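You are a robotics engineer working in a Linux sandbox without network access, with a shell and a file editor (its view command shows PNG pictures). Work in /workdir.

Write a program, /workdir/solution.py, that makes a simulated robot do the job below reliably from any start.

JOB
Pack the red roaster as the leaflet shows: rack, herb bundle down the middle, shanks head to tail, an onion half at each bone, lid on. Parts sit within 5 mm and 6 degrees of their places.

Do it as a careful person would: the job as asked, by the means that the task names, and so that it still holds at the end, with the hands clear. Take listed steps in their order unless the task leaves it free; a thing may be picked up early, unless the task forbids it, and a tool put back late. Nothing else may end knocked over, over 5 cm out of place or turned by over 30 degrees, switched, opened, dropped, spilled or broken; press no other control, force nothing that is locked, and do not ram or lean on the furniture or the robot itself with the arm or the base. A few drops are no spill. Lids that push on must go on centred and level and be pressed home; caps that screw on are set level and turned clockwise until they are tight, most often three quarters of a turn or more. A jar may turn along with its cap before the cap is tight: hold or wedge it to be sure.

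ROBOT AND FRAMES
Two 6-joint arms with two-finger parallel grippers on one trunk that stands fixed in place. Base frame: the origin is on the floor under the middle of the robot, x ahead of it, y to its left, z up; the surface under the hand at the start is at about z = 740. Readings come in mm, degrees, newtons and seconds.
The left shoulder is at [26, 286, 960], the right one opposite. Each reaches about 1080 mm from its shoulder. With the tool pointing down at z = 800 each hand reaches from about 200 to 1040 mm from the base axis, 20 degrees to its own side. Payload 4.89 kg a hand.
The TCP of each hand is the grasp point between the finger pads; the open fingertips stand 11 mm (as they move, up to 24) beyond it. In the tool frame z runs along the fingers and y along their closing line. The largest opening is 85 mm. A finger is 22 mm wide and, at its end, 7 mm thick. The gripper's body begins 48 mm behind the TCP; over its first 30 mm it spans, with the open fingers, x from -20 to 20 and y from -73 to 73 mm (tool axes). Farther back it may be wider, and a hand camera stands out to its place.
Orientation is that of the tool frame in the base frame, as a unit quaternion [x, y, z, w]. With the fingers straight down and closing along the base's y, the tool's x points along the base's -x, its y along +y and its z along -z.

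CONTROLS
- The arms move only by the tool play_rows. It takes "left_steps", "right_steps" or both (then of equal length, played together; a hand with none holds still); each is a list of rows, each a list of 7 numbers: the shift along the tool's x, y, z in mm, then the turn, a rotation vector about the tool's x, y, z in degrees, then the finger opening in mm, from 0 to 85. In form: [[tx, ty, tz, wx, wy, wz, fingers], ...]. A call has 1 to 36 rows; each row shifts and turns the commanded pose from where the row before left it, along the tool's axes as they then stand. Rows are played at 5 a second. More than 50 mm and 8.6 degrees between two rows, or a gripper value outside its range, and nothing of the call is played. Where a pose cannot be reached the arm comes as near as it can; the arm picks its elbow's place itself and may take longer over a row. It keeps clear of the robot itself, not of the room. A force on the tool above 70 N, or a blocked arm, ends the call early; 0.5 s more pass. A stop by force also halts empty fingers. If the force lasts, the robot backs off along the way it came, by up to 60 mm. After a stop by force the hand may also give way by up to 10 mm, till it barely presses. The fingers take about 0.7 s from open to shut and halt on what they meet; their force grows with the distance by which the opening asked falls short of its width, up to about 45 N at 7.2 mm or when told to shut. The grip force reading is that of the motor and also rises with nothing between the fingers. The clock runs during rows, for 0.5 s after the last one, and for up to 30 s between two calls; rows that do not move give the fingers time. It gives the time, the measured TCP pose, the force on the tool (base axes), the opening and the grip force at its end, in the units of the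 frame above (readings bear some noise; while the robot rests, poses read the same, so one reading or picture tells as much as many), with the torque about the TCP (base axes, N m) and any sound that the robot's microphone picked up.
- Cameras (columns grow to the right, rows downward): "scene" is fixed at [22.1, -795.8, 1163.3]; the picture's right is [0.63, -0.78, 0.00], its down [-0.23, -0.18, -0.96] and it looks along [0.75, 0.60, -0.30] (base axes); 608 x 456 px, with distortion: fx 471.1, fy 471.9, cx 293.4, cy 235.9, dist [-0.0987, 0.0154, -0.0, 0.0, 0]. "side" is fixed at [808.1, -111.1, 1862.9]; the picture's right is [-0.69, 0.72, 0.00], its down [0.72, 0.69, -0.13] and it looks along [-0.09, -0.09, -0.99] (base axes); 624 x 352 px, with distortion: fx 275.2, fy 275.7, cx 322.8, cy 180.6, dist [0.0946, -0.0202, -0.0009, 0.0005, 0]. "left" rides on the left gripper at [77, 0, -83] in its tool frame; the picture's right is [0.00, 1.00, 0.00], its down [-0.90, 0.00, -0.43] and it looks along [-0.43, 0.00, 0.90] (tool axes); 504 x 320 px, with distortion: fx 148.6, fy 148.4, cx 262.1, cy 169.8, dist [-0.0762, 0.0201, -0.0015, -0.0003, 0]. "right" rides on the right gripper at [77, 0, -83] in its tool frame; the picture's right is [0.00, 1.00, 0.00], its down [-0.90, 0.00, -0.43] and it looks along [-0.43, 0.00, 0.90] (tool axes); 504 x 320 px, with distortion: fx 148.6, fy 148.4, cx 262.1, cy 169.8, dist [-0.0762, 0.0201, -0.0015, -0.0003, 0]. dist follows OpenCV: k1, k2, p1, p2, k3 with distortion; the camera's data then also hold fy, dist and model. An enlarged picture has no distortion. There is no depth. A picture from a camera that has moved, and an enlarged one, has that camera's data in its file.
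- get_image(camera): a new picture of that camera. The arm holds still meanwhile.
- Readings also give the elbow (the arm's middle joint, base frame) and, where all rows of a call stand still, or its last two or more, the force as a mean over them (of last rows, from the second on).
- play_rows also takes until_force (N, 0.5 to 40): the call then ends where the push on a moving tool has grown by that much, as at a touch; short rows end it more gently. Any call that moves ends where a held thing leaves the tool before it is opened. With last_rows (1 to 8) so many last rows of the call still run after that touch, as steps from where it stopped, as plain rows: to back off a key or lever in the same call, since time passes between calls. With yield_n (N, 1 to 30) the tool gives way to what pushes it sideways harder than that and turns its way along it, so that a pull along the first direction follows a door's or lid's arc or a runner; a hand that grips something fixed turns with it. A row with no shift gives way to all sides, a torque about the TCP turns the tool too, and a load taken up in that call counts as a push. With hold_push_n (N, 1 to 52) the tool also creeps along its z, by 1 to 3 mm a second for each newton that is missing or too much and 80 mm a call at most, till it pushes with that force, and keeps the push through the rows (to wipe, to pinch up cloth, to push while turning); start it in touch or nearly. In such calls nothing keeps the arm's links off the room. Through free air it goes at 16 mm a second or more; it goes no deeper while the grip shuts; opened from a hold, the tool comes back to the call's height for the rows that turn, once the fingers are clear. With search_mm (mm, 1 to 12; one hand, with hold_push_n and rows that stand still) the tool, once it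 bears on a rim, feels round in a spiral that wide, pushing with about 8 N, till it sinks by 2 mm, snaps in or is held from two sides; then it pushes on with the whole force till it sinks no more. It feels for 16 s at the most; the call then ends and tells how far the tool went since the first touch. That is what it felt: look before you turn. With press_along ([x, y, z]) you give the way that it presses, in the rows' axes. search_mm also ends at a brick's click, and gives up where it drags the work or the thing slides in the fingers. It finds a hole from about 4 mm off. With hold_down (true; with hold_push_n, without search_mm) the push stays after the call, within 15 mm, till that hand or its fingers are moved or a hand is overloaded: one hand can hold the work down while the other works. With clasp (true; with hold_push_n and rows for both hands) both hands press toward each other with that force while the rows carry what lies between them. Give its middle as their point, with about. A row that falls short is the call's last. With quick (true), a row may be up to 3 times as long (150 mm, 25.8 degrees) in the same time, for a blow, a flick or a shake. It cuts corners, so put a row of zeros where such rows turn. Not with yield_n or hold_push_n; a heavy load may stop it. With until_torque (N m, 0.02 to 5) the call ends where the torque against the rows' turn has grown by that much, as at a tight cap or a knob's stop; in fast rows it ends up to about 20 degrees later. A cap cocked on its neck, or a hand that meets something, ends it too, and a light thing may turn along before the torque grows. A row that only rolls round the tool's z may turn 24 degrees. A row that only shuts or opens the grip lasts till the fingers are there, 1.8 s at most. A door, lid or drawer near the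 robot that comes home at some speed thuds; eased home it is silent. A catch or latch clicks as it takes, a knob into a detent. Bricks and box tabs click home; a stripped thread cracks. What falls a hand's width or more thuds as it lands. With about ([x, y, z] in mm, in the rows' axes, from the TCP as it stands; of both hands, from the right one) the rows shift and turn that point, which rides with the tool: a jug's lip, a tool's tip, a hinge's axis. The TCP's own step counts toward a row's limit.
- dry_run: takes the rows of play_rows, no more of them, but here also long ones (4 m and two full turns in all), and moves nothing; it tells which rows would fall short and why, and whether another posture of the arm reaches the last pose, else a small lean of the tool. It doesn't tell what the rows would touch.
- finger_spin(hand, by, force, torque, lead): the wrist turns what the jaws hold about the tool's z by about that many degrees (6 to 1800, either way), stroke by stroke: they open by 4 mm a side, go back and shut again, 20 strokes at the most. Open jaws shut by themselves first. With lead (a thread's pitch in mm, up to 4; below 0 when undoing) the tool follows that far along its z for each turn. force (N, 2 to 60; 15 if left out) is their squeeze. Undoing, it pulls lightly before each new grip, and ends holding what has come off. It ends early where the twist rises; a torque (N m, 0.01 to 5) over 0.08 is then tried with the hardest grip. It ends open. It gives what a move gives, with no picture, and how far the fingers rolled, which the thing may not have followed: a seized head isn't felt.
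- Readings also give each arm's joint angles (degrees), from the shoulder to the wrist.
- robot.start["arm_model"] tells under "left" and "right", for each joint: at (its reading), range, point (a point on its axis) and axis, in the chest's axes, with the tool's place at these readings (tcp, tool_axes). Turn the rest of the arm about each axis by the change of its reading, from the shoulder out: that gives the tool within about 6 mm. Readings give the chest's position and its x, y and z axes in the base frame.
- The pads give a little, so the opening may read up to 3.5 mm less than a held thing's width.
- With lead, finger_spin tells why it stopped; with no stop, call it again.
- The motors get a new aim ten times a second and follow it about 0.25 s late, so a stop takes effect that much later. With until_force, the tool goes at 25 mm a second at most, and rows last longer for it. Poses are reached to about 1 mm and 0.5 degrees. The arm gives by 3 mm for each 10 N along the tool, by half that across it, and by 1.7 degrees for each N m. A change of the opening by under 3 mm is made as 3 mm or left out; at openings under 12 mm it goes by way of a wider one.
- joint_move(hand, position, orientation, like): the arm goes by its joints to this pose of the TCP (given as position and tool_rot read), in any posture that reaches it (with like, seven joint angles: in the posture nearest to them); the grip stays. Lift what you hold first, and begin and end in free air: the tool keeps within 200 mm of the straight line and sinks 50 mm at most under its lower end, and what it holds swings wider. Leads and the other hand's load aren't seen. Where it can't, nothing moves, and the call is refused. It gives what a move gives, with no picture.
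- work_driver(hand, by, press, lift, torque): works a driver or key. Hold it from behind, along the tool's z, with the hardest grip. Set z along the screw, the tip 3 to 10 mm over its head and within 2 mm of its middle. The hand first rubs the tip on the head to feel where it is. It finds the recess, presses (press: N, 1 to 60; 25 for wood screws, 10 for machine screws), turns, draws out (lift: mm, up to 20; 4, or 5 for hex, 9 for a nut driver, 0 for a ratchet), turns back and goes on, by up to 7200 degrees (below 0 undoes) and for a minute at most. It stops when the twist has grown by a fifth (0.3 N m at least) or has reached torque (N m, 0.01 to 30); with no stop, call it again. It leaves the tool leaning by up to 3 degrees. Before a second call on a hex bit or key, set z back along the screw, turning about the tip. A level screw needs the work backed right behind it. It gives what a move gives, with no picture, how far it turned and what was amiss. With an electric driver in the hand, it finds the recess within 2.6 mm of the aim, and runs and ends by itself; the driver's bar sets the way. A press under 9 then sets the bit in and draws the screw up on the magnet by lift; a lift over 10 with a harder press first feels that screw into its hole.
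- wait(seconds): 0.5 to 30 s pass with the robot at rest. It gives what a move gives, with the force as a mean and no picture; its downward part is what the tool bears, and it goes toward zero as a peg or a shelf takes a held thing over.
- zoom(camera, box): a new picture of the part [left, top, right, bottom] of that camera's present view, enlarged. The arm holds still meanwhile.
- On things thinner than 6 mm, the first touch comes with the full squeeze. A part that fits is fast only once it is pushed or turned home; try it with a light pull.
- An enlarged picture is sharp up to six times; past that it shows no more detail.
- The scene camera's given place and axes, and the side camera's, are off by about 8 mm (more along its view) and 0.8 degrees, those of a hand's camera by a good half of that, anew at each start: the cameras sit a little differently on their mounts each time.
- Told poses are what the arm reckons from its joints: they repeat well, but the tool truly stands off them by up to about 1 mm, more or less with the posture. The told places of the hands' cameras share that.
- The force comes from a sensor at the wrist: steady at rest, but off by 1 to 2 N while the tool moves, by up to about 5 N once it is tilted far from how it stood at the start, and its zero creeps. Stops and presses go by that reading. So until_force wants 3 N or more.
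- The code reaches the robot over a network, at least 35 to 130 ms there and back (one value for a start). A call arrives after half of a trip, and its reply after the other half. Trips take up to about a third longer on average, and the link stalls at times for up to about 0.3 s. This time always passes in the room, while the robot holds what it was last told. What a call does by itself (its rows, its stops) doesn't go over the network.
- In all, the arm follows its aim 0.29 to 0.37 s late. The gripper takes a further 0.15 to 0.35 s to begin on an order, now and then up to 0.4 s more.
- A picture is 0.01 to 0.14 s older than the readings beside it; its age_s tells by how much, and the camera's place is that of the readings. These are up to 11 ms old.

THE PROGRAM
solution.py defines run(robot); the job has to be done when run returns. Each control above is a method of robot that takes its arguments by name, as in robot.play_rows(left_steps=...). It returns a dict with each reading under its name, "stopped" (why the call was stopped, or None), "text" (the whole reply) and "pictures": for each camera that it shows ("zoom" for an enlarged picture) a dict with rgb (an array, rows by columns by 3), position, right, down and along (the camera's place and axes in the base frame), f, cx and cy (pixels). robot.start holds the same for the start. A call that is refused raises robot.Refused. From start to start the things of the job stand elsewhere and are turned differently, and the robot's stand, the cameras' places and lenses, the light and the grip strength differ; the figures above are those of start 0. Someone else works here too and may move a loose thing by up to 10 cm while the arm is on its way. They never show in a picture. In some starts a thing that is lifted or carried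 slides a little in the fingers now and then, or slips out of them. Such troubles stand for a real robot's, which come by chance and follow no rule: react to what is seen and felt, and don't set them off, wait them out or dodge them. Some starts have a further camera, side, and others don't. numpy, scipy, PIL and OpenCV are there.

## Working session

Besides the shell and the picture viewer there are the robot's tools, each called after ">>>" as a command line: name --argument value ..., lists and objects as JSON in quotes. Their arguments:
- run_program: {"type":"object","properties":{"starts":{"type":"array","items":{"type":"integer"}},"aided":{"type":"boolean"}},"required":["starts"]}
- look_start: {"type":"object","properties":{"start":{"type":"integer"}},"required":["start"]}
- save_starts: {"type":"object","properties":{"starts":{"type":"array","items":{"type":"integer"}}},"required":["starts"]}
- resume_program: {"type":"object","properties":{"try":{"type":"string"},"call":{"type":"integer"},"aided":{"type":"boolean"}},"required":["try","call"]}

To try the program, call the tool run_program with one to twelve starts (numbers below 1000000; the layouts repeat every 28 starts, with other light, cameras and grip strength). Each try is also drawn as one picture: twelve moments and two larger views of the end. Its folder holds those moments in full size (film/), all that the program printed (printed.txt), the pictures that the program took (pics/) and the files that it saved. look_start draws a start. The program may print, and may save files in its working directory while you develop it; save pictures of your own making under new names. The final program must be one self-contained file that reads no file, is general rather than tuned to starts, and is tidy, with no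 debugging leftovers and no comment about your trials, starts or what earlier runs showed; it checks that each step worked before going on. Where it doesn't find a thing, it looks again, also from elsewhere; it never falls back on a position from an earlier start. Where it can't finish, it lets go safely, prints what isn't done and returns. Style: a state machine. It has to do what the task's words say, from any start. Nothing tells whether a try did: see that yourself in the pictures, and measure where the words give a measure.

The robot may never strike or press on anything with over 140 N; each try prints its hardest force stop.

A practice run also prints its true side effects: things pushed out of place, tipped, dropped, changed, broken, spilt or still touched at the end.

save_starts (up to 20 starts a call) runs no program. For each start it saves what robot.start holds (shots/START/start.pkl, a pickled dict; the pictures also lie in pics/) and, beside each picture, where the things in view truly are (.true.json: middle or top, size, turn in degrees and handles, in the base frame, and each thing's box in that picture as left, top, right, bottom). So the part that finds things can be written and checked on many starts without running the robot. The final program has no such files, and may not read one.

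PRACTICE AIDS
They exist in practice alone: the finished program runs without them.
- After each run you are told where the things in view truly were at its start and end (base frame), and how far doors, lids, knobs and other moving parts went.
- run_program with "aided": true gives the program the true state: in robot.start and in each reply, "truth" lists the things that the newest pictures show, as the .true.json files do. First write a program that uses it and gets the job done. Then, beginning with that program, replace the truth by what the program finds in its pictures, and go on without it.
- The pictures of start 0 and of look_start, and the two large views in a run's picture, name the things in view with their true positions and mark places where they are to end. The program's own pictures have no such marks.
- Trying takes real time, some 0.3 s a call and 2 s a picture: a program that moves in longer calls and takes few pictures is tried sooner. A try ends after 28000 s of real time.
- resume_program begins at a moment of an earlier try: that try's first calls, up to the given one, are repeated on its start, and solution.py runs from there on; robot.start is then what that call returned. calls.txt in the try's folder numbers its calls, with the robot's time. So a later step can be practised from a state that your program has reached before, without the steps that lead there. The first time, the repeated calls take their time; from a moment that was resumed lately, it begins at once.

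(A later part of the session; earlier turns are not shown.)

```bash
cd /workdir; cat src/c_shapes.py
```

```text
# ---------------------------------------------------------------------------------------------
# Colours

def redness(image):
    red, blue = hues(image)
    return ramp(red, 0.45, 0.75) * ramp(blue, 0.25, 0.1)


def purpleness(image):
    red, blue = hues(image)
    return ramp(red + blue, 0.25, 0.55) * ramp(blue, 0.0, 0.12)


def disc(radius):
    return cv2.getStructuringElement(cv2.MORPH_ELLIPSE, (2 * int(radius) + 1,) * 2)


def dip(chart, width):
    """How far a map lies under its surroundings, in patches up to this many pixels wide."""
    return cv2.morphologyEx(cv2.GaussianBlur(chart, (0, 0), 0.5 + width / 40), cv2.MORPH_CLOSE,
                            disc(width / 2), borderType=cv2.BORDER_REPLICATE) - chart


def brownness(image, pace):
    """Patches of brown or green on a paler and greyer ground."""
    blue = hues(cv2.GaussianBlur(image, (0, 0), 2 / pace))[1]
    contrast = dip(np.log(image.min(2) + 6.0), 90 / pace) + 1.5 * dip(blue, 90 / pace)
    return ramp(contrast, 0.6, 1.0) * ramp(blue, -0.05, -0.2) * (1 - redness(image))


# ---------------------------------------------------------------------------------------------
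# Shapes: how each kind of thing looks, what room it takes and how it can be held

BOARD = 12.0                # top of the prep board over the table
RACK_FOOT = 4.0             # floor of the roaster over the table
DECK = RACK_FOOT + PLATE    # top of the rack's plate, in the roaster
LID_SEAT = 80.0             # foot of the lid, on the roaster

Jaws = namedtuple("Jaws", "tool width")         # tool: its pose in the part's frame
Grip = namedtuple("Grip", "entry hold cost")    # the jaws as they meet the part, and as they hold it


def pinch(point, width, depth, lean=0.0, pitch=0.0, yaw=0.0, cost=0.0, skew=0.0):
    """The grip whose fingertips pass a point by this depth.

    With a skew the fingers meet the part at an angle, and swing it square as they close.
    """
    axes = turn_x(lean) @ turn_y(pitch) @ turn_z(yaw) @ DOWN @ shift(0, 0, depth - fingertip(width))
    return Grip(Jaws(shift(*point) @ turn_z(skew) @ axes, width + 0.5 * abs(skew)),
                Jaws(shift(*point) @ axes, width), cost)


def curve_normals(pixels):
    """The outward normals of a closed curve in a picture."""
    along = unit(np.roll(pixels, -1, 0) - np.roll(pixels, 1, 0))
    normals = np.c_[along[:, 1], -along[:, 0]]
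    return normals * np.sign(((pixels - pixels.mean(0)) * normals).sum())


def beyond(*overshoots):
    """The signed distance from a solid, given how far points lie past each of its faces."""
    overshoots = np.array(overshoots)
    return np.linalg.norm(np.maximum(overshoots, 0), axis=0) + np.minimum(overshoots.max(0), 0)


def box_distance(points, middle, half):
    return beyond(*(np.abs(points - middle) - half).T)


def oval_distance(points, half_x, half_y, power=3.1):
    x, y = np.abs(points[:, 0]) / half_x + 1e-6, np.abs(points[:, 1]) / half_y + 1e-6
    size = (x ** power + y ** power) ** (1 / power)
    return (size - 1) / np.hypot((x / size) ** (power - 1) / half_x, (y / size) ** (power - 1) / half_y)


class Shape:
    rest = 0.0              # height of the frame over what the part rests on
    sight = 0.0             # height, in the frame, of the plane in which the part is looked for
    band = (4, 12)          # the strip round its plan that should look different from it
    period = 180            # the turn about z after which it is the same again
    supports = (0.0,)       # heights over the table that it may rest on
    level_tilt = 2.5        # how much a level part may seem to lean
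    leeway = LOOSE
    least_share = 0.5       # of its outline, that has to fit the pictures
    firm = True             # whether it may be gripped with full force
    touch = 10.0            # N that show it has been set down

    @staticmethod
    def pallor(colour):
        """What rises across the outline, from the part to its ground."""
        return colour[..., 1:].min(-1)

    def turns(self):
        return [turn_z(yaw) for yaw in range(0, 360, self.period)]

    def hide(self, view, pose):
        """The view with this part marked as out of sight."""
        return view

    def fit(self, views, guess, leeway, spans=(10, 7, 4, 3, 2.5)):
        return fit_outline(self, views, guess, leeway, spans)

    def measure(self, views, guess):
        return self.fit(views, guess, self.leeway)

    def candidates(self, view, middle, half):
        """Level poses near a point, at its height, that suit the picture; the best come first."""
        pace, extent = 2.0, np.abs(self.plan).max() + self.band[1]
        frame = shift(middle[0], middle[1], middle[2] + self.sight)
        image, in_sight, points = rectify(view, frame, (half + extent,) * 2, pace)
        inside, around = (np.where(in_sight, chart, blind).astype(np.float32)
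                          for chart, blind in zip(self.maps(image, pace), (0.2, 0.4)))
        size = int(extent / pace) + 1
        yaws = np.arange(0, self.period, 4 if extent > 100 else 10)
        scores = []
        for yaw in yaws:
            stamp = np.zeros((2 * size + 1,) * 2, np.uint8)
            corners = (self.plan @ turn_z(yaw)[:2, :2].T / pace + size) * 8
            cv2.fillPoly(stamp, [np.round(corners).astype(np.int32)], 1, shift=3)
            away = cv2.distanceTransform(1 - stamp, cv2.DIST_L2, 3) * pace
            band = (away > self.band[0]) & (away <= self.band[1])
            scores.append(cv2.filter2D(inside, -1, stamp / stamp.sum())
                          - cv2.filter2D(around, -1, band / band.sum()))
        best, turn = np.max(scores, 0), np.argmax(scores, 0)
        best[(np.abs(points - frame[:3, 3])[..., :2] > half).any(-1)] = -1
        found = []
        while best.max() > 0.3 and len(found) < 4:
            peak = np.unravel_index(np.argmax(best), best.shape)
            found.append(level(*points[peak][:2], middle[2], yaws[turn[peak]]))
            local = apply(inverse(found[-1]), points)[..., :2]
            best[(np.abs(local) < np.abs(self.plan).max(0) + 8).all(-1)] = -1
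        return found

    def seems_level(self, pose):
        return tilt_of(pose) < self.level_tilt

    def flattened(self, views, pose, share, supports):
        """The exact pose, if the pictures show the part level on one of these supports; else None."""
        support = min(supports, key=lambda height: abs(TABLE + height + self.rest - pose[2, 3]))
        guess = level(pose[0, 3], pose[1, 3], TABLE + support + self.rest, yaw_of(pose))
        off = abs(guess[2, 3] - pose[2, 3])
        if off > 9 or tilt_of(pose) > max(14 * (not self.firm), self.level_tilt):
            return None
        flat, flat_share = self.fit(views, guess, FLAT, (7, 4, 3, 2.5))
        return flat if off < 4.5 and self.seems_level(pose) or flat_share > share - 0.05 else None

    def righted(self, pose):
        """The pose, at the origin and without yaw, in which to lay the part on the table."""
        return shift(0, 0, self.rest)


class Roaster(Shape):
    """Known by the inner edge of its red rim. The frame lies in its foot, x along its length."""

    name, size, slack, sight, band = "roaster", 145.0, 1.0, 87.3, (0, 7)
    leeway = FLAT
    points = oval(120.4, 85.6, 3.09, 160) + [0, 0, sight]
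    plan = points[:, :2]

    def outline(self, view, pose):
        return self.points, -curve_normals(view.project(apply(pose, self.points)))

    def maps(self, image, pace):
        line = np.maximum(redness(image), ramp(dip(-hues(image)[0], 12 / pace), 0.06, 0.16))
        return 1 - redness(image), 1 - cv2.dilate(line, disc(3 / pace))

    def measure(self, views, guess):
        return self.fit(views, placed(guess, (guess[0, 3], guess[1, 3], TABLE)), FLAT)

    def distance(self, points):
        flare = 0.1 * np.clip(points[:, 2], 0, 88)
        wall = np.abs(oval_distance(points, 111.6 + flare, 76.8 + flare) - 2.3) - 2.3
        return np.minimum(beyond(wall, points[:, 2] - 88),
                          box_distance(np.abs(points), (133, 0, 76), (12, 36, 7)))


class Lid(Shape):
    """Known by the bead round its edge. The frame lies in its foot, x along its length."""

    name, size, slack, sight, band = "lid", 130.0, 1.5, 9.3, (3, 14)
    supports, touch = (0.0, LID_SEAT), 12.0
    points = oval(121.4, 86.4, 3.15, 160) + [0, 0, sight]
    plan = oval(126.3, 91.3, 3.15, 60)[:, :2]

    @staticmethod
    def pallor(colour):
        return 150 * (colour[..., 1] + 4) / (colour[..., 0] + 4)

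    def outline(self, view, pose):
        pixels = view.project(apply(pose, self.points))
        normals = curve_normals(pixels)
        return self.points - 4.9 * sight_planes(view, pixels, normals)[0] @ pose[:3, :3], normals

    def maps(self, image, pace):
        return (redness(image),) * 2

    def distance(self, points):
        return np.minimum(beyond(oval_distance(points, 126.3, 91.3), points[:, 2] - 34),
                          box_distance(points, (0, 0, 40), (19, 19, 20)))

    def grips(self, pose):
        return [pinch((0, 0, 52), 37.5, 18, yaw=yaw, cost=0.3 * (yaw != 0)) for yaw in (0, 90)]


class Rack(Shape):
    """Known by its holes. The frame lies in the top of its plate, x along its length."""

    name, size, rest, supports, touch = "rack", 115.0, PLATE, (0.0, RACK_FOOT), 9.0
    points = oval(109.5, 74.5, 3.1, 60)

    def candidates(self, view, middle, half):
        found = find_holes(view, shift(*middle), (half + self.size,) * 2)
        return [found[0]] if found else []

    def fit(self, views, guess, leeway, spans=None):
        sightings = []
        for view in views:
            spots = hole_spots(view, guess, (self.size, 80))
            if len(spots):
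                points = hole_points(HOLES)
                miss, index = cKDTree(spots).query(apply(guess, points))
                sightings.append((view, points[miss < 7], view.project(spots[index[miss < 7]])))
        if sum(len(points) for _, points, _ in sightings) < 8:
            return guess, 0.0
        pose, good = fit_holes(sightings, guess, leeway)
        in_sight = sum(view.sees(view.project(apply(pose, hole_points(HOLES)))).sum() for view in views)
        return pose, good.sum() / max(in_sight, 15)

    def distance(self, points):
        return box_distance(np.abs(points), (79, 0, 26), (13, 2, 27))

    def grips(self, pose):
        return [pinch((-79, 0, 30), 4.0, 14, yaw=yaw) for yaw in (0, 180)]


class Food(Shape):
    """A solid of rings round an axis, with the frame in its middle.

    A ring is its place on the axis, its radius, and the radius's waves: cos, sin and cos 2.
    """

    supports, level_tilt, firm, touch = (0.0, BOARD), 5.0, False, 3.5
    axis, rings = np.eye(4), ()

    def __init__(self):
        rings = np.array([ring + (0,) * (5 - len(ring)) for ring in self.rings], float)
        run = np.r_[0, np.cumsum(np.hypot(*np.diff(rings[:, :2], axis=0).T))]
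        self.profile = np.stack([np.interp(np.linspace(0, run[-1], int(run[-1] / 2)), run, column)
                                 for column in rings.T], 1)
        self.angles = np.arange(0.0, 360.0, 5.0)
        cos, sin = np.cos(np.radians(self.angles)), np.sin(np.radians(self.angles))
        radii = self.profile[:, 1:] @ [np.ones_like(cos), cos, sin, cos * cos - sin * sin]
        along = self.profile[:, :1] + np.zeros_like(radii)
        self.skin = apply(self.axis, np.stack([along, radii * cos, radii * sin], -1))
        self.skin[..., 2] = np.maximum(self.skin[..., 2], -self.rest)
        self.points = self.skin.reshape(-1, 3)
        self.plan = cv2.convexHull(self.points[:, :2].astype(np.float32))[:, 0]
        self.size = float(np.linalg.norm(self.points, axis=1).max())

    def ring(self, along):
        """The radius at places on the axis, and the two offsets of the ring's middle."""
        return [np.interp(along, self.profile[:, 0], column) for column in self.profile.T[1:4]]

    def silhouette(self, view, pose):
        pixels = view.project(apply(pose, self.skin))
        mask = np.zeros(view.free.shape, np.uint8)
        for ring in range(0, len(pixels) - 1, 2):
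            fill_hull(mask, pixels[ring:ring + 3].reshape(-1, 2), 1)
        return mask, pixels.reshape(-1, 2)

    def hide(self, view, pose):
        view = copy.copy(view)
        view.free = view.free * (1 - self.silhouette(view, pose)[0])
        return view

    def outline(self, view, pose):
        mask, pixels = self.silhouette(view, pose)
        contours = cv2.findContours(mask, cv2.RETR_EXTERNAL, cv2.CHAIN_APPROX_NONE)[0]
        if not contours or len(max(contours, key=len)) < 30:
            return np.zeros((0, 3)), np.zeros((0, 2))
        curve = gaussian_filter1d(max(contours, key=len)[:, 0] * 1.0, 3, axis=0, mode="wrap")
        normals = curve_normals(curve)
        keep = np.nonzero(((curve > 3) & (curve < view.size - 4)).all(1))[0][::1 + len(curve) // 200]
        nearest = cKDTree(pixels).query(curve[keep] + 12 * normals[keep])[1]
        return self.points[nearest], normals[keep]

    def distance(self, points):
        along, y, z = apply(self.axis.T, points).T
        radius, middle_y, middle_z = self.ring(along)
        return beyond(np.hypot(y - middle_y, z - middle_z) - radius - 1.0,
                      np.abs(along) - self.profile[-1, 0])


class Shank(Food):
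    """x runs to the bone; upright, the herb crust lies between +y and +z."""

    name, slack, period, rest, least_share = "shank", 2.0, 360, 26.0, 0.42
    leeway = (40, 40, 40, 0.02, 20, 40)
    rings = (
        (-62.5, 4.2, 0.2, -2.0), (-59, 12.3, 1.0, -2.8), (-55, 17.0, 1.1, -3.4, -0.5),
        (-50, 20.3, 1.2, -3.0, -0.9), (-44, 23.4, 1.2, -2.8, -1.1), (-37, 24.8, 0.8, -2.9, -1.6),
        (-30, 25.4, 0.6, -3.5, -1.3), (-22, 26.1, 1.2, -3.7, -0.3), (-14, 24.7, 1.2, -2.7, -0.3),
        (-6, 22.7, 1.8, -1.6, -0.8), (2, 20.0, 1.4, -1.9, -1.2), (10, 17.7, 0.9, -2.3, -1.0),
        (18, 15.4, -0.2, -2.9), (26, 13.0, 1.0, -3.3), (34, 10.9, 2.8, -3.5), (41, 9.5, 1.5, -2.7),
        (46, 7.7, 1.6, -2.5), (50, 5.3, 1.2, -3.6), (54, 5.2, 1.1, -4.0), (58, 6.6, 1.1, -4.2),
        (62.5, 6.7, 1.2, -4.0),
    )

    def maps(self, image, pace):
        return (brownness(image, pace),) * 2

    def crust_turn(self, views, pose):
        """The turn about x that lays the model's crust on the one seen."""
        skin = self.skin[(self.profile[:, 0] > -50) & (self.profile[:, 0] < 28)]
        points, outward = apply(pose, skin), unit(skin * [0, 1, 1]) @ pose[:3, :3].T
        votes = np.zeros(len(self.angles))
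        for view in views:
            pixels = view.project(points)
            facing = ramp((outward * unit(view.eye - points)).sum(-1), 0.2, 0.6) * view.sees(pixels)
            red, blue = np.subtract(hues(sample(view.colour, pixels)), view.cast()[:, None, None])
            votes += (facing * ramp(blue, 0.0, -0.25) * np.clip((0.14 - red) / 0.1, -1, 1)).sum(0)
        turns = np.arange(-180.0, 180.0)
        crust = ramp(np.abs(wrap(self.angles - 45 - turns[:, None])), 58, 42)
        return turn_x(turns[np.argmax(crust @ votes)])

    def measure(self, views, guess):
        pose, share = self.fit(views, guess, self.leeway)
        return self.fit(views, pose @ self.crust_turn(views, pose), self.leeway, (6, 4, 2.5))

    def seems_level(self, pose):
        return abs(pitch_of(pose)) < 3.5

    def righted(self, pose):
        """A shank on its side is rolled back in steps that the wrist can lean through."""
        roll = roll_of(pose)
        rolled = turn_x(0.0 if abs(roll) < 58 else roll - np.sign(roll) * min(56, abs(roll) / 2 + 12))
        return shift(0, 0, -apply(rolled, self.points)[:, 2].min()) @ rolled

    def grips(self, pose):
        found = []
        for along, lean, pitch, depth, yaw in itertools.product(
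                (-22, -8, 5, 15), np.arange(-28, 29, 7), (0, -12, 12, -25, 25), (4, 8), (0, 180)):
            lean = lean - roll_of(pose)
            middle = np.r_[along, self.ring(along)[1:]]
            axes = turn_x(lean) @ turn_y(pitch)
            local = (self.points - middle) @ axes[:3, :3]
            across = local[(np.abs(local[:, 0]) < 11) & (local[:, 2] > -depth), 1]
            middle += axes[:3, 1] * (across.max() + across.min()) / 2
            cost = 0.03 * abs(along + 20) + 0.1 * (8 - depth)
            found.append(pinch(middle, np.ptp(across) + 1.5, depth, lean, pitch, yaw, cost))
        return found


class Onion(Food):
    """z runs from the flat base up to the cut face."""

    name, slack, period, rest, axis = "onion half", 1.2, 10, 14.0, turn_y(-90)
    leeway, least_share = (40, 40, 40, 15, 15, 0.02), 0.45
    rings = ((-14, 20.7), (-9, 22.0), (-4, 22.2), (0, 21.4), (4, 20.3), (9, 18.2), (14, 14.5))
    face = oval(14.4, 14.4, 2, 48) + [0, 0, 14]

    def outline(self, view, pose):
        """The outline of the skin, and the edge of the cut face where skin shows beyond it."""
        points, normals = super().outline(view, pose)
        eye = unit(apply(inverse(pose), view.eye))
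        skin = points[:, 2] < 12
        shows = (unit(self.face + [0, 0, 4]) @ eye > 0.25) & (eye[2] > 0.4)
        inward = -curve_normals(view.project(apply(pose, self.face)))
        return np.r_[points[skin], self.face[shows]], np.r_[normals[skin], inward[shows]]

    def maps(self, image, pace):
        purple = purpleness(image)
        pink = ramp(np.add(*hues(image)), 0.06, 0.16) * cv2.dilate(purple, disc(25 / pace))
        return pink * (1 - redness(image)), purple

    def grips(self, pose):
        return [pinch((along, 0, -6), width, 8 - height, lean, pitch, yaw,
                      cost=0.15 * (height - 5) + 0.05 * along)
                for (height, width), (pitch, along), lean, yaw in itertools.product(
                    ((5, 45.5), (10, 45.0), (15, 42.5)), ((0, 0), (-5, 0), (-10, 4), (-24, 0)),
                    (0, -4, 4), (0, 180))]


class Herb(Food):
    """x runs along the bundle."""

    name, slack, rest, band = "herb bundle", 1.5, 9.0, (4, 18)
    leeway = (40, 40, 40, 0.02, 20, 40)
    rings = ((-45, 4.0), (-41, 6.8), (-36, 8.8), (36, 8.8), (41, 6.8), (45, 4.0))

    def maps(self, image, pace):
        brown = brownness(image, pace)
        green = brown * ramp(np.add(*hues(image)), -0.2, -0.4)
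        return brown * cv2.dilate(green, disc(4 / pace)), brown

    def grips(self, pose):
        square = [pinch((along, 0, 0), 19.5, depth, lean, pitch, cost=0.06 * abs(along) + 0.5 * (5 - depth))
                  for along, lean, pitch, depth in itertools.product(
                      (0, -12, 12, -24, 24), range(-21, 22, 7), range(-40, 41, 10), (5, 2.5, 0))]
        far = [pinch((-22, 0, 0), 19.5, depth, 0, pitch, cost=4 + 0.04 * abs(skew), skew=skew)
               for (pitch, depth), skew in itertools.product(
                   ((-30, 1), (-40, 0), (-50, -1)), (-15, 15, -30, 30, -45, 45))]
        return square + far


ROASTER, LID, RACK, SHANK, ONION, HERB = Roaster(), Lid(), Rack(), Shank(), Onion(), Herb()


def crossing(views, points):
    """Where two cameras' lines of sight through these points meet, and by how much they miss."""
    first, second = (unit(point - view.eye) for view, point in zip(views, points))
    far = np.linalg.lstsq(np.c_[first, -second], views[1].eye - views[0].eye, rcond=None)[0]
    ends = views[0].eye + far[0] * first, views[1].eye + far[1] * second
    return (ends[0] + ends[1]) / 2, np.linalg.norm(ends[0] - ends[1])


def locate(shape, views, middle, half):
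    """Every pose near a point in which two pictures show this shape: (pose, share), best first."""
    found, lift = [], np.array([0, 0, shape.sight])
    for support in shape.supports if np.ptp(shape.supports) > 20 else [np.mean(shape.supports)]:
        place = middle[0], middle[1], TABLE + support + shape.rest
        for first, second in itertools.product(*(shape.candidates(view, place, half) for view in views)):
            point, miss = crossing(views, (first[:3, 3] + lift, second[:3, 3] + lift))
            if miss < 10 and -20 < point[2] - shape.sight - place[2] < 90:
                found.append(shape.measure(views, placed(first, point - lift)))
    return sorted((fit for fit in found if fit[1] > shape.least_share
                   and fit[0][2, 3] > TABLE + shape.rest - 8), key=lambda fit: -fit[1])
```

```bash
cd /workdir; cat src/b_vision.py; cat dev/log.py; cat build.sh dev/off.py
```

```text
# ---------------------------------------------------------------------------------------------
# Fitting a pose to what is seen

LOOSE = (40, 40, 40, 40, 40, 40)        # how far a fit may leave its first guess, in the part's axes
FLAT = (40, 40, 0.05, 0.02, 0.02, 40)


def sight_planes(view, pixels, normals):
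    """The planes through the camera and these short lines in its picture: normals and offsets."""
    along = np.c_[-normals[:, 1], normals[:, 0]]
    planes = unit(np.cross(view.rays(pixels), view.rays(pixels + along)))
    return planes, planes @ view.eye


def settle(pose, points, planes, offsets, guess, leeway, scale):
    """The pose that lays the part's points into their planes. Also gives each point's miss."""
    stiff = 1 / np.square(leeway)
    for _ in range(4):
        miss = (apply(pose, points) * planes).sum(1) - offsets
        local = planes @ pose[:3, :3]
        slope = np.c_[local, np.radians(np.cross(points, local))]
        weight = 0.25 / (1 + (miss / scale) ** 2) ** 2
        step = np.linalg.solve((slope.T * weight) @ slope + np.diag(stiff),
                               -(slope.T * weight) @ miss - stiff * untwist(inverse(guess) @ pose))
        pose = pose @ twist(step)
    return pose, (apply(pose, points) * planes).sum(1) - offsets


def find_edges(shape, view, points, normals, span):
    """Where the picture turns from strong colour to pale, within span mm along each normal."""
    pixels = view.project(points)
    offsets = np.linspace(-span - 3, span + 3, 61)
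    pace = offsets[1] - offsets[0]
    per_mm = normals / view.mm_per_pixel(points)[:, None]
    probes = pixels[:, None] + per_mm[:, None] * offsets[:, None]
    profile = shape.pallor(sample(view.colour, probes))
    blur = max(0.8, span / 6, np.median(view.mm_per_pixel(points))) / pace
    rise = gaussian_filter1d(profile, blur, order=1, mode="nearest") * blur * 2.5
    contrast = rise / (gaussian_filter1d(profile, blur, mode="nearest") + 10)
    hidden = gaussian_filter1d(1.0 - view.sees(probes), blur, mode="nearest") > 0.05
    peak = (rise >= np.roll(rise, 1, 1)) & (rise > np.roll(rise, -1, 1))
    usable = peak & ~hidden & (np.abs(offsets) <= span)
    best = np.argmax(usable * contrast * np.exp(-0.5 * (offsets / span) ** 2), 1).clip(1, 59)
    row = np.arange(len(points))
    before, top, after = (rise[row, best + k] for k in (-1, 0, 1))
    fine = (0.5 * (before - after) / np.minimum(before - 2 * top + after, -1e-6)).clip(-1, 1)
    found = usable[row, best] & (contrast[row, best] > 0.22)
    return pixels + per_mm * (offsets[best] + fine * pace)[:, None], found, ~hidden[:, 30]


def fit_outline(shape, views, guess, leeway, spans):
    """Fit a shape's outline to pictures. Gives the pose and the share of the outline that fits."""
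    pose, share = guess, 0.0
    for span in spans:
        points, planes, offsets, in_sight = [], [], [], 0
        for view in views:
            outline, normals = shape.outline(view, pose)
            if len(outline) < 5:
                continue
            pixels, found, visible = find_edges(shape, view, apply(pose, outline), normals, span)
            plane, offset = sight_planes(view, pixels[found], normals[found])
            points.append(outline[found])
            planes.append(plane)
            offsets.append(offset)
            in_sight += (visible | found).sum()
        if sum(map(len, points)) < 15:
            return pose, 0.0
        pose, miss = settle(pose, np.concatenate(points), np.concatenate(planes),
                            np.concatenate(offsets), guess, leeway, max(1.2, span / 2))
        share = (np.abs(miss) < shape.slack).sum() / max(in_sight, 40)
    return pose, share


def rectify(view, frame, half, pace):
    """The picture as it lies on a frame's x-y plane, and which of its pixels were in sight."""
    x, y = (np.arange(-size, size + pace / 2, pace) for size in half)
    points = apply(frame, np.stack([*np.meshgrid(x, y), np.zeros((len(y), len(x)))], -1))
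    pixels = view.project(points).astype(np.float32)
    fine = pace / max(view.mm_per_pixel(frame[:3, 3]), 0.05)
    colour = cv2.GaussianBlur(view.colour, (0, 0), fine / 2) if fine > 2 else view.colour
    image = cv2.remap(colour, pixels, None, cv2.INTER_LINEAR, borderMode=cv2.BORDER_REPLICATE)
    return image, cv2.remap(view.free, pixels, None, cv2.INTER_NEAREST) > 0, points


def hues(colour):
    """How much more red, and more blue, than green there is, as logarithms."""
    logs = np.log(colour + 6.0)
    return logs[..., 0] - logs[..., 1], logs[..., 2] - logs[..., 1]


def ramp(value, low, high):
    return np.clip((value - low) / (high - low), 0, 1)


# ---------------------------------------------------------------------------------------------
# The rack, known by its holes. Its frame lies in the top of its plate, x along its length.

HOLE_PITCH = (17.74, 17.64)
HOLES = np.array([(i, j) for i in range(-5, 6) for j in range(-3, 4)
                  if abs(i) + abs(j) <= 6 and (j or abs(i) < 4)])
PLATE = 9.2                 # top of the plate over the rack's feet


def hole_spots(view, frame, half):
    """The middles of dark dots that are a hole's size on this plane."""
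    pace = 0.6
    image, in_sight, points = rectify(view, frame, half, pace)
    shade = np.log(image.mean(2) + 8)
    ring = cv2.circle(np.zeros((21, 21), np.uint8), (10, 10), 10, 1, 1)
    depth = cv2.erode(cv2.GaussianBlur(shade, (0, 0), 1.2), ring) - cv2.GaussianBlur(shade, (0, 0), 2)
    clear = cv2.erode(in_sight.astype(np.uint8), ring, borderValue=0) > 0
    peaks = (depth == cv2.dilate(depth, np.ones((15, 15)))) & (depth > 0.1) & clear
    grid = np.stack(np.mgrid[-8:9, -8:9][::-1], -1)
    spots = []
    for row, column in zip(*np.nonzero(peaks)):
        patch = shade[row - 8:row + 9, column - 8:column + 9]
        dark = np.clip((shade[row, column] - patch) / depth[row, column] + 0.75, 0, 0.4)
        dark *= np.linalg.norm(grid, axis=-1) < 8.5
        middle = (dark[..., None] * grid).sum((0, 1)) / dark.sum() * pace
        spots.append(points[row, column] + frame[:3, :2] @ middle)
    return np.reshape(spots, (-1, 3))


def largest_lattice(spots):
    """The largest square grid among plane points: its cells and the points that fill them."""
    best = np.zeros((0, 2), int), np.zeros(0, int)
    if len(spots) < 12:
        return best
    tree = cKDTree(spots)
    for seed in range(len(spots)):
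        step = spots[tree.query(spots[seed], 2)[1][1]] - spots[seed]
        miss, near = tree.query(spots[seed] + [-step[1], step[0]])
        if seed in best[1] or miss > 3 or not 13 < np.linalg.norm(step) < 24:
            continue
        mapping = np.r_[np.c_[step, spots[near] - spots[seed], spots[seed]], [[0, 0, 1]]]
        for size in (1, 2, 3, 5, 7, 10):
            cells = np.array(list(itertools.product(range(-size, size + 1), repeat=2)))
            miss, index = tree.query(cv2.perspectiveTransform(cells[None] * 1.0, mapping)[0])
            cells, index = cells[miss < 3], index[miss < 3]
            mapping = cv2.findHomography(cells * 1.0, spots[index])[0] if len(cells) > 5 else None
            if mapping is None:
                break
        if mapping is not None and len(cells) == len(set(index)) > len(best[0]):
            best = cells, index
    return best


def hole_points(cells):
    return np.c_[cells * HOLE_PITCH, np.zeros(len(cells))]


def fit_holes(sightings, guess, leeway=LOOSE):
    """The rack's pose from sightings (view, holes, their pixels), and which holes fit it."""
    planes, offsets = zip(*(sight_planes(view, pixels, np.tile(normal, (len(pixels), 1)))
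                            for normal in np.eye(2) for view, _, pixels in sightings))
    points = np.concatenate([holes for _, holes, _ in sightings] * 2)
    pose = guess
    for scale in (30, 3, 0.7):
        pose, miss = settle(pose, points, np.concatenate(planes), np.concatenate(offsets),
                            guess, leeway, scale)
    return pose, np.hypot(*miss.reshape(2, -1)) < 1.5


def find_holes(view, frame, half):
    """Search a plane for the rack. Gives its pose, the holes seen and their pixels, or None."""
    spots = hole_spots(view, frame, half)
    cells, index = largest_lattice(apply(inverse(frame), spots)[:, :2])
    if len(cells) < 24:
        return None
    known = set(map(tuple, HOLES))
    layouts = [turned - np.round(turned.mean(0)).astype(int) + offset
               for turned in (cells, cells[:, ::-1] * [1, -1])
               for offset in itertools.product(range(-3, 4), repeat=2)]
    hits = [np.array([tuple(cell) in known for cell in layout]) for layout in layouts]
    best = np.argmax([hit.sum() - 0.01 * np.abs(layout.mean(0)).sum()
                      for hit, layout in zip(hits, layouts)])
    points, spots = hole_points(layouts[best][hits[best]]), spots[index[hits[best]]]
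    axes = np.linalg.lstsq(np.c_[points[:, :2], np.ones(len(points))], spots, rcond=None)[0]
    guess = level(*axes[2], np.degrees(np.arctan2(axes[0, 1], axes[0, 0])))
    pose, good = fit_holes([(view, points, view.project(spots))], guess)
    points, pixels = points[good], view.project(spots[good])
    if abs(yaw_of(pose)) > 90:
        pose, points = pose @ turn_z(180), -points
    return (pose, points, pixels) if len(points) >= 24 and pose[2, 3] > TABLE - 25 else None


def calibrate(sightings):
    """The camera's true place on its mount, from pictures of the rack lying flat on the table.

    Gives the correction, the rack's pose and the largest mean miss of any picture, in mm.
    """
    def rack_at(q):
        return level(q[0], q[1], TABLE + PLATE + q[2], q[3])

    def misses(q):
        for view, points, pixels in sightings:
            world = apply(rack_at(q), points)
            yield (view.project(world, view.told @ twist(q[4:])) - pixels) * view.mm_per_pixel(
                world)[:, None]

    def residuals(q):
        doubts = np.r_[q[2] / 0.3, q[4:7] / 6.0, q[7:] / 0.7]
        return np.r_[np.concatenate(list(misses(q))).ravel(), doubts]

    view, points, pixels = sightings[0]
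    flat = np.linalg.lstsq(np.c_[points[:, :2], np.ones(len(points))],
                           view.on_plane(pixels, TABLE + PLATE), rcond=None)[0]
    first = np.r_[flat[2, :2], 0, np.degrees(np.arctan2(flat[0, 1], flat[0, 0])), np.zeros(6)]
    q = least_squares(residuals, first, loss="soft_l1", f_scale=1.0).x
    return twist(q[4:]), rack_at(q), max(np.linalg.norm(miss, axis=1).mean() for miss in misses(q))


# ---- development logging
import pickle, time as _time, os as _os
from PIL import Image as _Image
np.set_printoptions(linewidth=200,suppress=True,precision=1)
_LOG=open('log.txt','w')
def log(*a): print(*a,file=_LOG,flush=True)
_print=print
def print(*a,**k):
    if 'file' not in k: _print(*a,file=_LOG,flush=True)
    _print(*a,**k)
_K={'red roaster':ROASTER,'red roaster lid':LID,'seared lamb shank':SHANK,'red onion half':ONION,'herb bundle':HERB,'roasting rack':RACK}
_S=dict(truth=[],n=0,clock=0,pics=[],calls=0,state='')
def _tpose(t):
    c=list(t['centre']);n=t['name']
    if 'roaster' in n: c[2]=t['foot_top_z'][0]
    if 'rack' in n: c[2]=t['foot_top_z'][0]+PLATE
    return level(*c,t['yaw']+(0 if 'shank' in n else 90))
def _d(p): return '(%.1f,%.1f,%.1f y%.1f p%.1f r%.1f)'%(*p[:3,3],yaw_of(p),pitch_of(p),roll_of(p))
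def _vs(shape,p):
    T=[t for t in _S['truth'] if _K.get(t['name']) is shape]
    if not T: return ''
    t=min(T,key=lambda t:gap(_tpose(t),p));q=_tpose(t)
    return ' ERR(%.1f,%.1f,%.1f y%.1f t%d)'%(*(p-q)[:3,3],wrap(yaw_of(p)-yaw_of(q),shape.period) if shape is not ONION else 0,t['tilt'])
class _Robot:
    def __init__(s,r): s.r=r;s.start=r.start;s.Refused=r.Refused
    def zoom(s,**k):
        r=s.r.zoom(**k);_S['truth']=r.get('truth',_S['truth']);_S['last']=r['pictures']['zoom'];_S['calls']+=1;return r
    def play_rows(s,**k):
        r=s.r.play_rows(**k);_S['truth']=r.get('truth',_S['truth']);_S['clock']=r['clock'];_S['calls']+=1
        a='left' if 'left_steps' in k else 'right';rows=np.array(k[a+'_steps'])
        if 'until_force' in k or r['stopped'] or not rows[:,:6].any():
            log('    #%d'%_S['calls'],a[0],len(rows),'rows ask %.1f'%rows[-1,6],'->',r[a+'_position'],'F',r[a+'_ft_force'],'w',r[a+'_width'],'f',r[a+'_finger_force'],(r['stopped'] or '')[:90])
        snd=[l for l in r['text'].split('\n') if 'sound' in l or 'heard' in l]
        if snd: log('    SOUND',snd)
        return r
    def __getattr__(s,n): return getattr(s.r,n)
_pic=Arm.picture
def _picture(s,points):
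    v=_pic(s,points);v.index=len(_S['pics'])
    _S['pics'].append(dict(label=_S['state'],arm=s.name,camera=s.camera,opening=s.opening,picture=_S['last'],truth=_S['truth'],mount=s.mount,things=[(t.shape.name,t.pose,t.is_level) for t in _S['job'].things]))
    return v
Arm.picture=_picture
def _wrap_state(name):
    f=getattr(Job,name)
    def g(s,*a):
        _S['state']=name;log('%s t=%.0f call %d pic %d'%(name.upper(),_S['clock'],_S['calls'],len(_S['pics'])),s.thing.shape.name if s.thing else '',s.arm.name)
        r=f(s,*a)
        if name=='calibrate':
            for arm in s.calibrated: log('   mount',arm.name,np.round(untwist(arm.mount),2).tolist())
        if name=='take_stock':
            for t in s.things: log('   stock',t.shape.name,_d(t.pose))
        if name=='inspect':
            log('   roaster',_d(s.roaster.pose),_vs(ROASTER,s.roaster.pose),'filled',list(s.filled))
            T=[t for t in _S['truth'] if t['name']=='red roaster']
            for t in s.contents():
                o='   in: %s %s'%(t.shape.name,_d(inverse(s.roaster.pose)@t.pose))
                U=[u for u in _S['truth'] if _K.get(u['name']) is t.shape]
                if T and U: u=min(U,key=lambda u:gap(_tpose(u),t.pose));o+=' TRUE %s t%d'%(_d(inverse(_tpose(T[0]))@_tpose(u)),u['tilt'])
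                log(o)
        if name=='make_plan' and s.plan:
            p=s.plan;h=p.grip.hold.tool@DOWN;oth=s.others(s.thing)
            log('   plan hold',_d(h),'w%.1f'%p.grip.hold.width,'goal',_d(p.goal),'margins',p.pick_margin,p.put_margin,'room %.1f/%.1f'%tuple(hand_room(q@p.grip.hold.tool,p.grip.hold.width+4,0,oth)[0] for q in(p.start,p.goal)))
        if name in('set_down',): log('   let go at',_d(s.thing.pose),_vs(s.thing.shape,s.thing.pose))
        return r
    g.__name__=name;setattr(Job,name,g)
for _n in 'find_rack calibrate take_stock inspect choose measure make_plan grasp carry set_down put_back recover finish'.split(): _wrap_state(_n)
_refit=Job.refit
def _refit2(s,thing,views):
    ok=_refit(s,thing,views);log('   refit',thing.shape.name,ok,'level' if thing.is_level else 'NOTLEVEL',_d(thing.pose),_vs(thing.shape,thing.pose),'share',_S.get('shares'));return ok
Job.refit=_refit2
_fl=Shape.flattened
def _fl2(s,views,pose,share,supports):
    _S['quiet']=True;r=_fl(s,views,pose,share,supports)
    _S['shares']='%.2f free %s'%(share,_d(pose))+('' if r is None else ' flat %.2f'%s.fit(views,r,FLAT,(2.5,))[1]);_S['quiet']=False;return r
Shape.flattened=_fl2
def _wrap_fit(c):
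    f=c.fit
    def g(s,views,guess,*a,**k):
        r=f(s,views,guess,*a,**k)
        if len(views)==1 and _S['state'] in('grasp','carry'): log('   fit1',s.name,'pic',views[0].index,'share %.2f'%r[1],'delta',untwist(inverse(guess)@r[0]),_vs(s,r[0]),'guess',_vs(s,guess))
        return r
    c.fit=g
_wrap_fit(Shape);_wrap_fit(Rack)
_cal=calibrate
def calibrate(sightings):
    r=_cal(sightings);log('   calib',len(sightings),'miss %.2f'%r[2],_d(r[1]),_vs(RACK,r[1]));return r
_scan=Job.scan
def _scan2(s,point,half):
    n=len(s.things);t0=_time.time();_scan(s,point,half);log('   scan',np.round(point),half,s.arm.name,'%.0fs'%(_time.time()-t0),[t.shape.name+_vs(t.shape,t.pose) for t in s.things[n:]])
Job.scan=_scan2
_fd=Job.feel_down
def _fd2(s,tool):
    h=_fd(s,tool);log('   rests %.1f over; off'%h,untwist(inverse(tool)@s.arm.pose),_vs(s.thing.shape,s.arm.pose@s.in_hand));return h
Job.feel_down=_fd2
def run(robot):
    j=_S['job']=Job(_Robot(robot));t0=_time.time()
    try: j.run()
    finally:
        log('END t=%.0f real %.0f setbacks %d transfers %d pics %d'%(_S['clock'],_time.time()-t0,j.setbacks,j.transfers,len(_S['pics'])))
        pickle.dump(_S['pics'],open('data.pkl','wb'))
#!/bin/bash
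cd /workdir; cat src/a_base.py src/b_vision.py src/c_shapes.py src/d_plan.py src/e_job.py > solution.py
[ "$1" = dev ] && cat dev/log.py >> solution.py
python3 -m py_compile solution.py && wc -l solution.py
import sys,glob,pickle,time,os
from PIL import Image
np_=__import__('numpy');np_.set_printoptions(linewidth=170,suppress=True,precision=2)
exec(open('/workdir/src/a_base.py').read())
for n in ('b_vision','c_shapes','d_plan'):
    if os.path.exists('/workdir/src/%s.py'%n): exec(compile(open('/workdir/src/%s.py'%n).read(),n,'exec'))
class FakeArm: pass
def mkview(d,mount=None):
    a=FakeArm();a.camera=d['camera'];a.opening=d['opening'];a.mount=np.eye(4) if mount is None else mount
    v=View(d['picture'],a);v.label=d['label'];v.arm=d['arm'];v.truth=d['truth'];return v
def tr(v,name): return [t for t in v.truth if t['name']==name]
SETS=sorted(glob.glob('/workdir/runs/01[34]_*/data.pkl'))
def views(f):
    m=pickle.load(open(f.replace('data.pkl','mount.pkl'),'rb'))
    return [mkview(d,m[d['arm']]) for d in pickle.load(open(f,'rb'))]
def grid(ims,cols,size=None,out='/workdir/pics/m.png'):
    ims=[np.clip(i,0,255).astype(np.uint8) for i in ims];ims=[np.dstack([i]*3) if i.ndim==2 else i for i in ims]
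    size=size or ims[0].shape[1::-1];ims=[cv2.resize(i,size,interpolation=cv2.INTER_AREA) for i in ims]
    while len(ims)%cols: ims.append(ims[0]*0)
    Image.fromarray(np.vstack([np.hstack(ims[i:i+cols]) for i in range(0,len(ims),cols)])).save(out)
```

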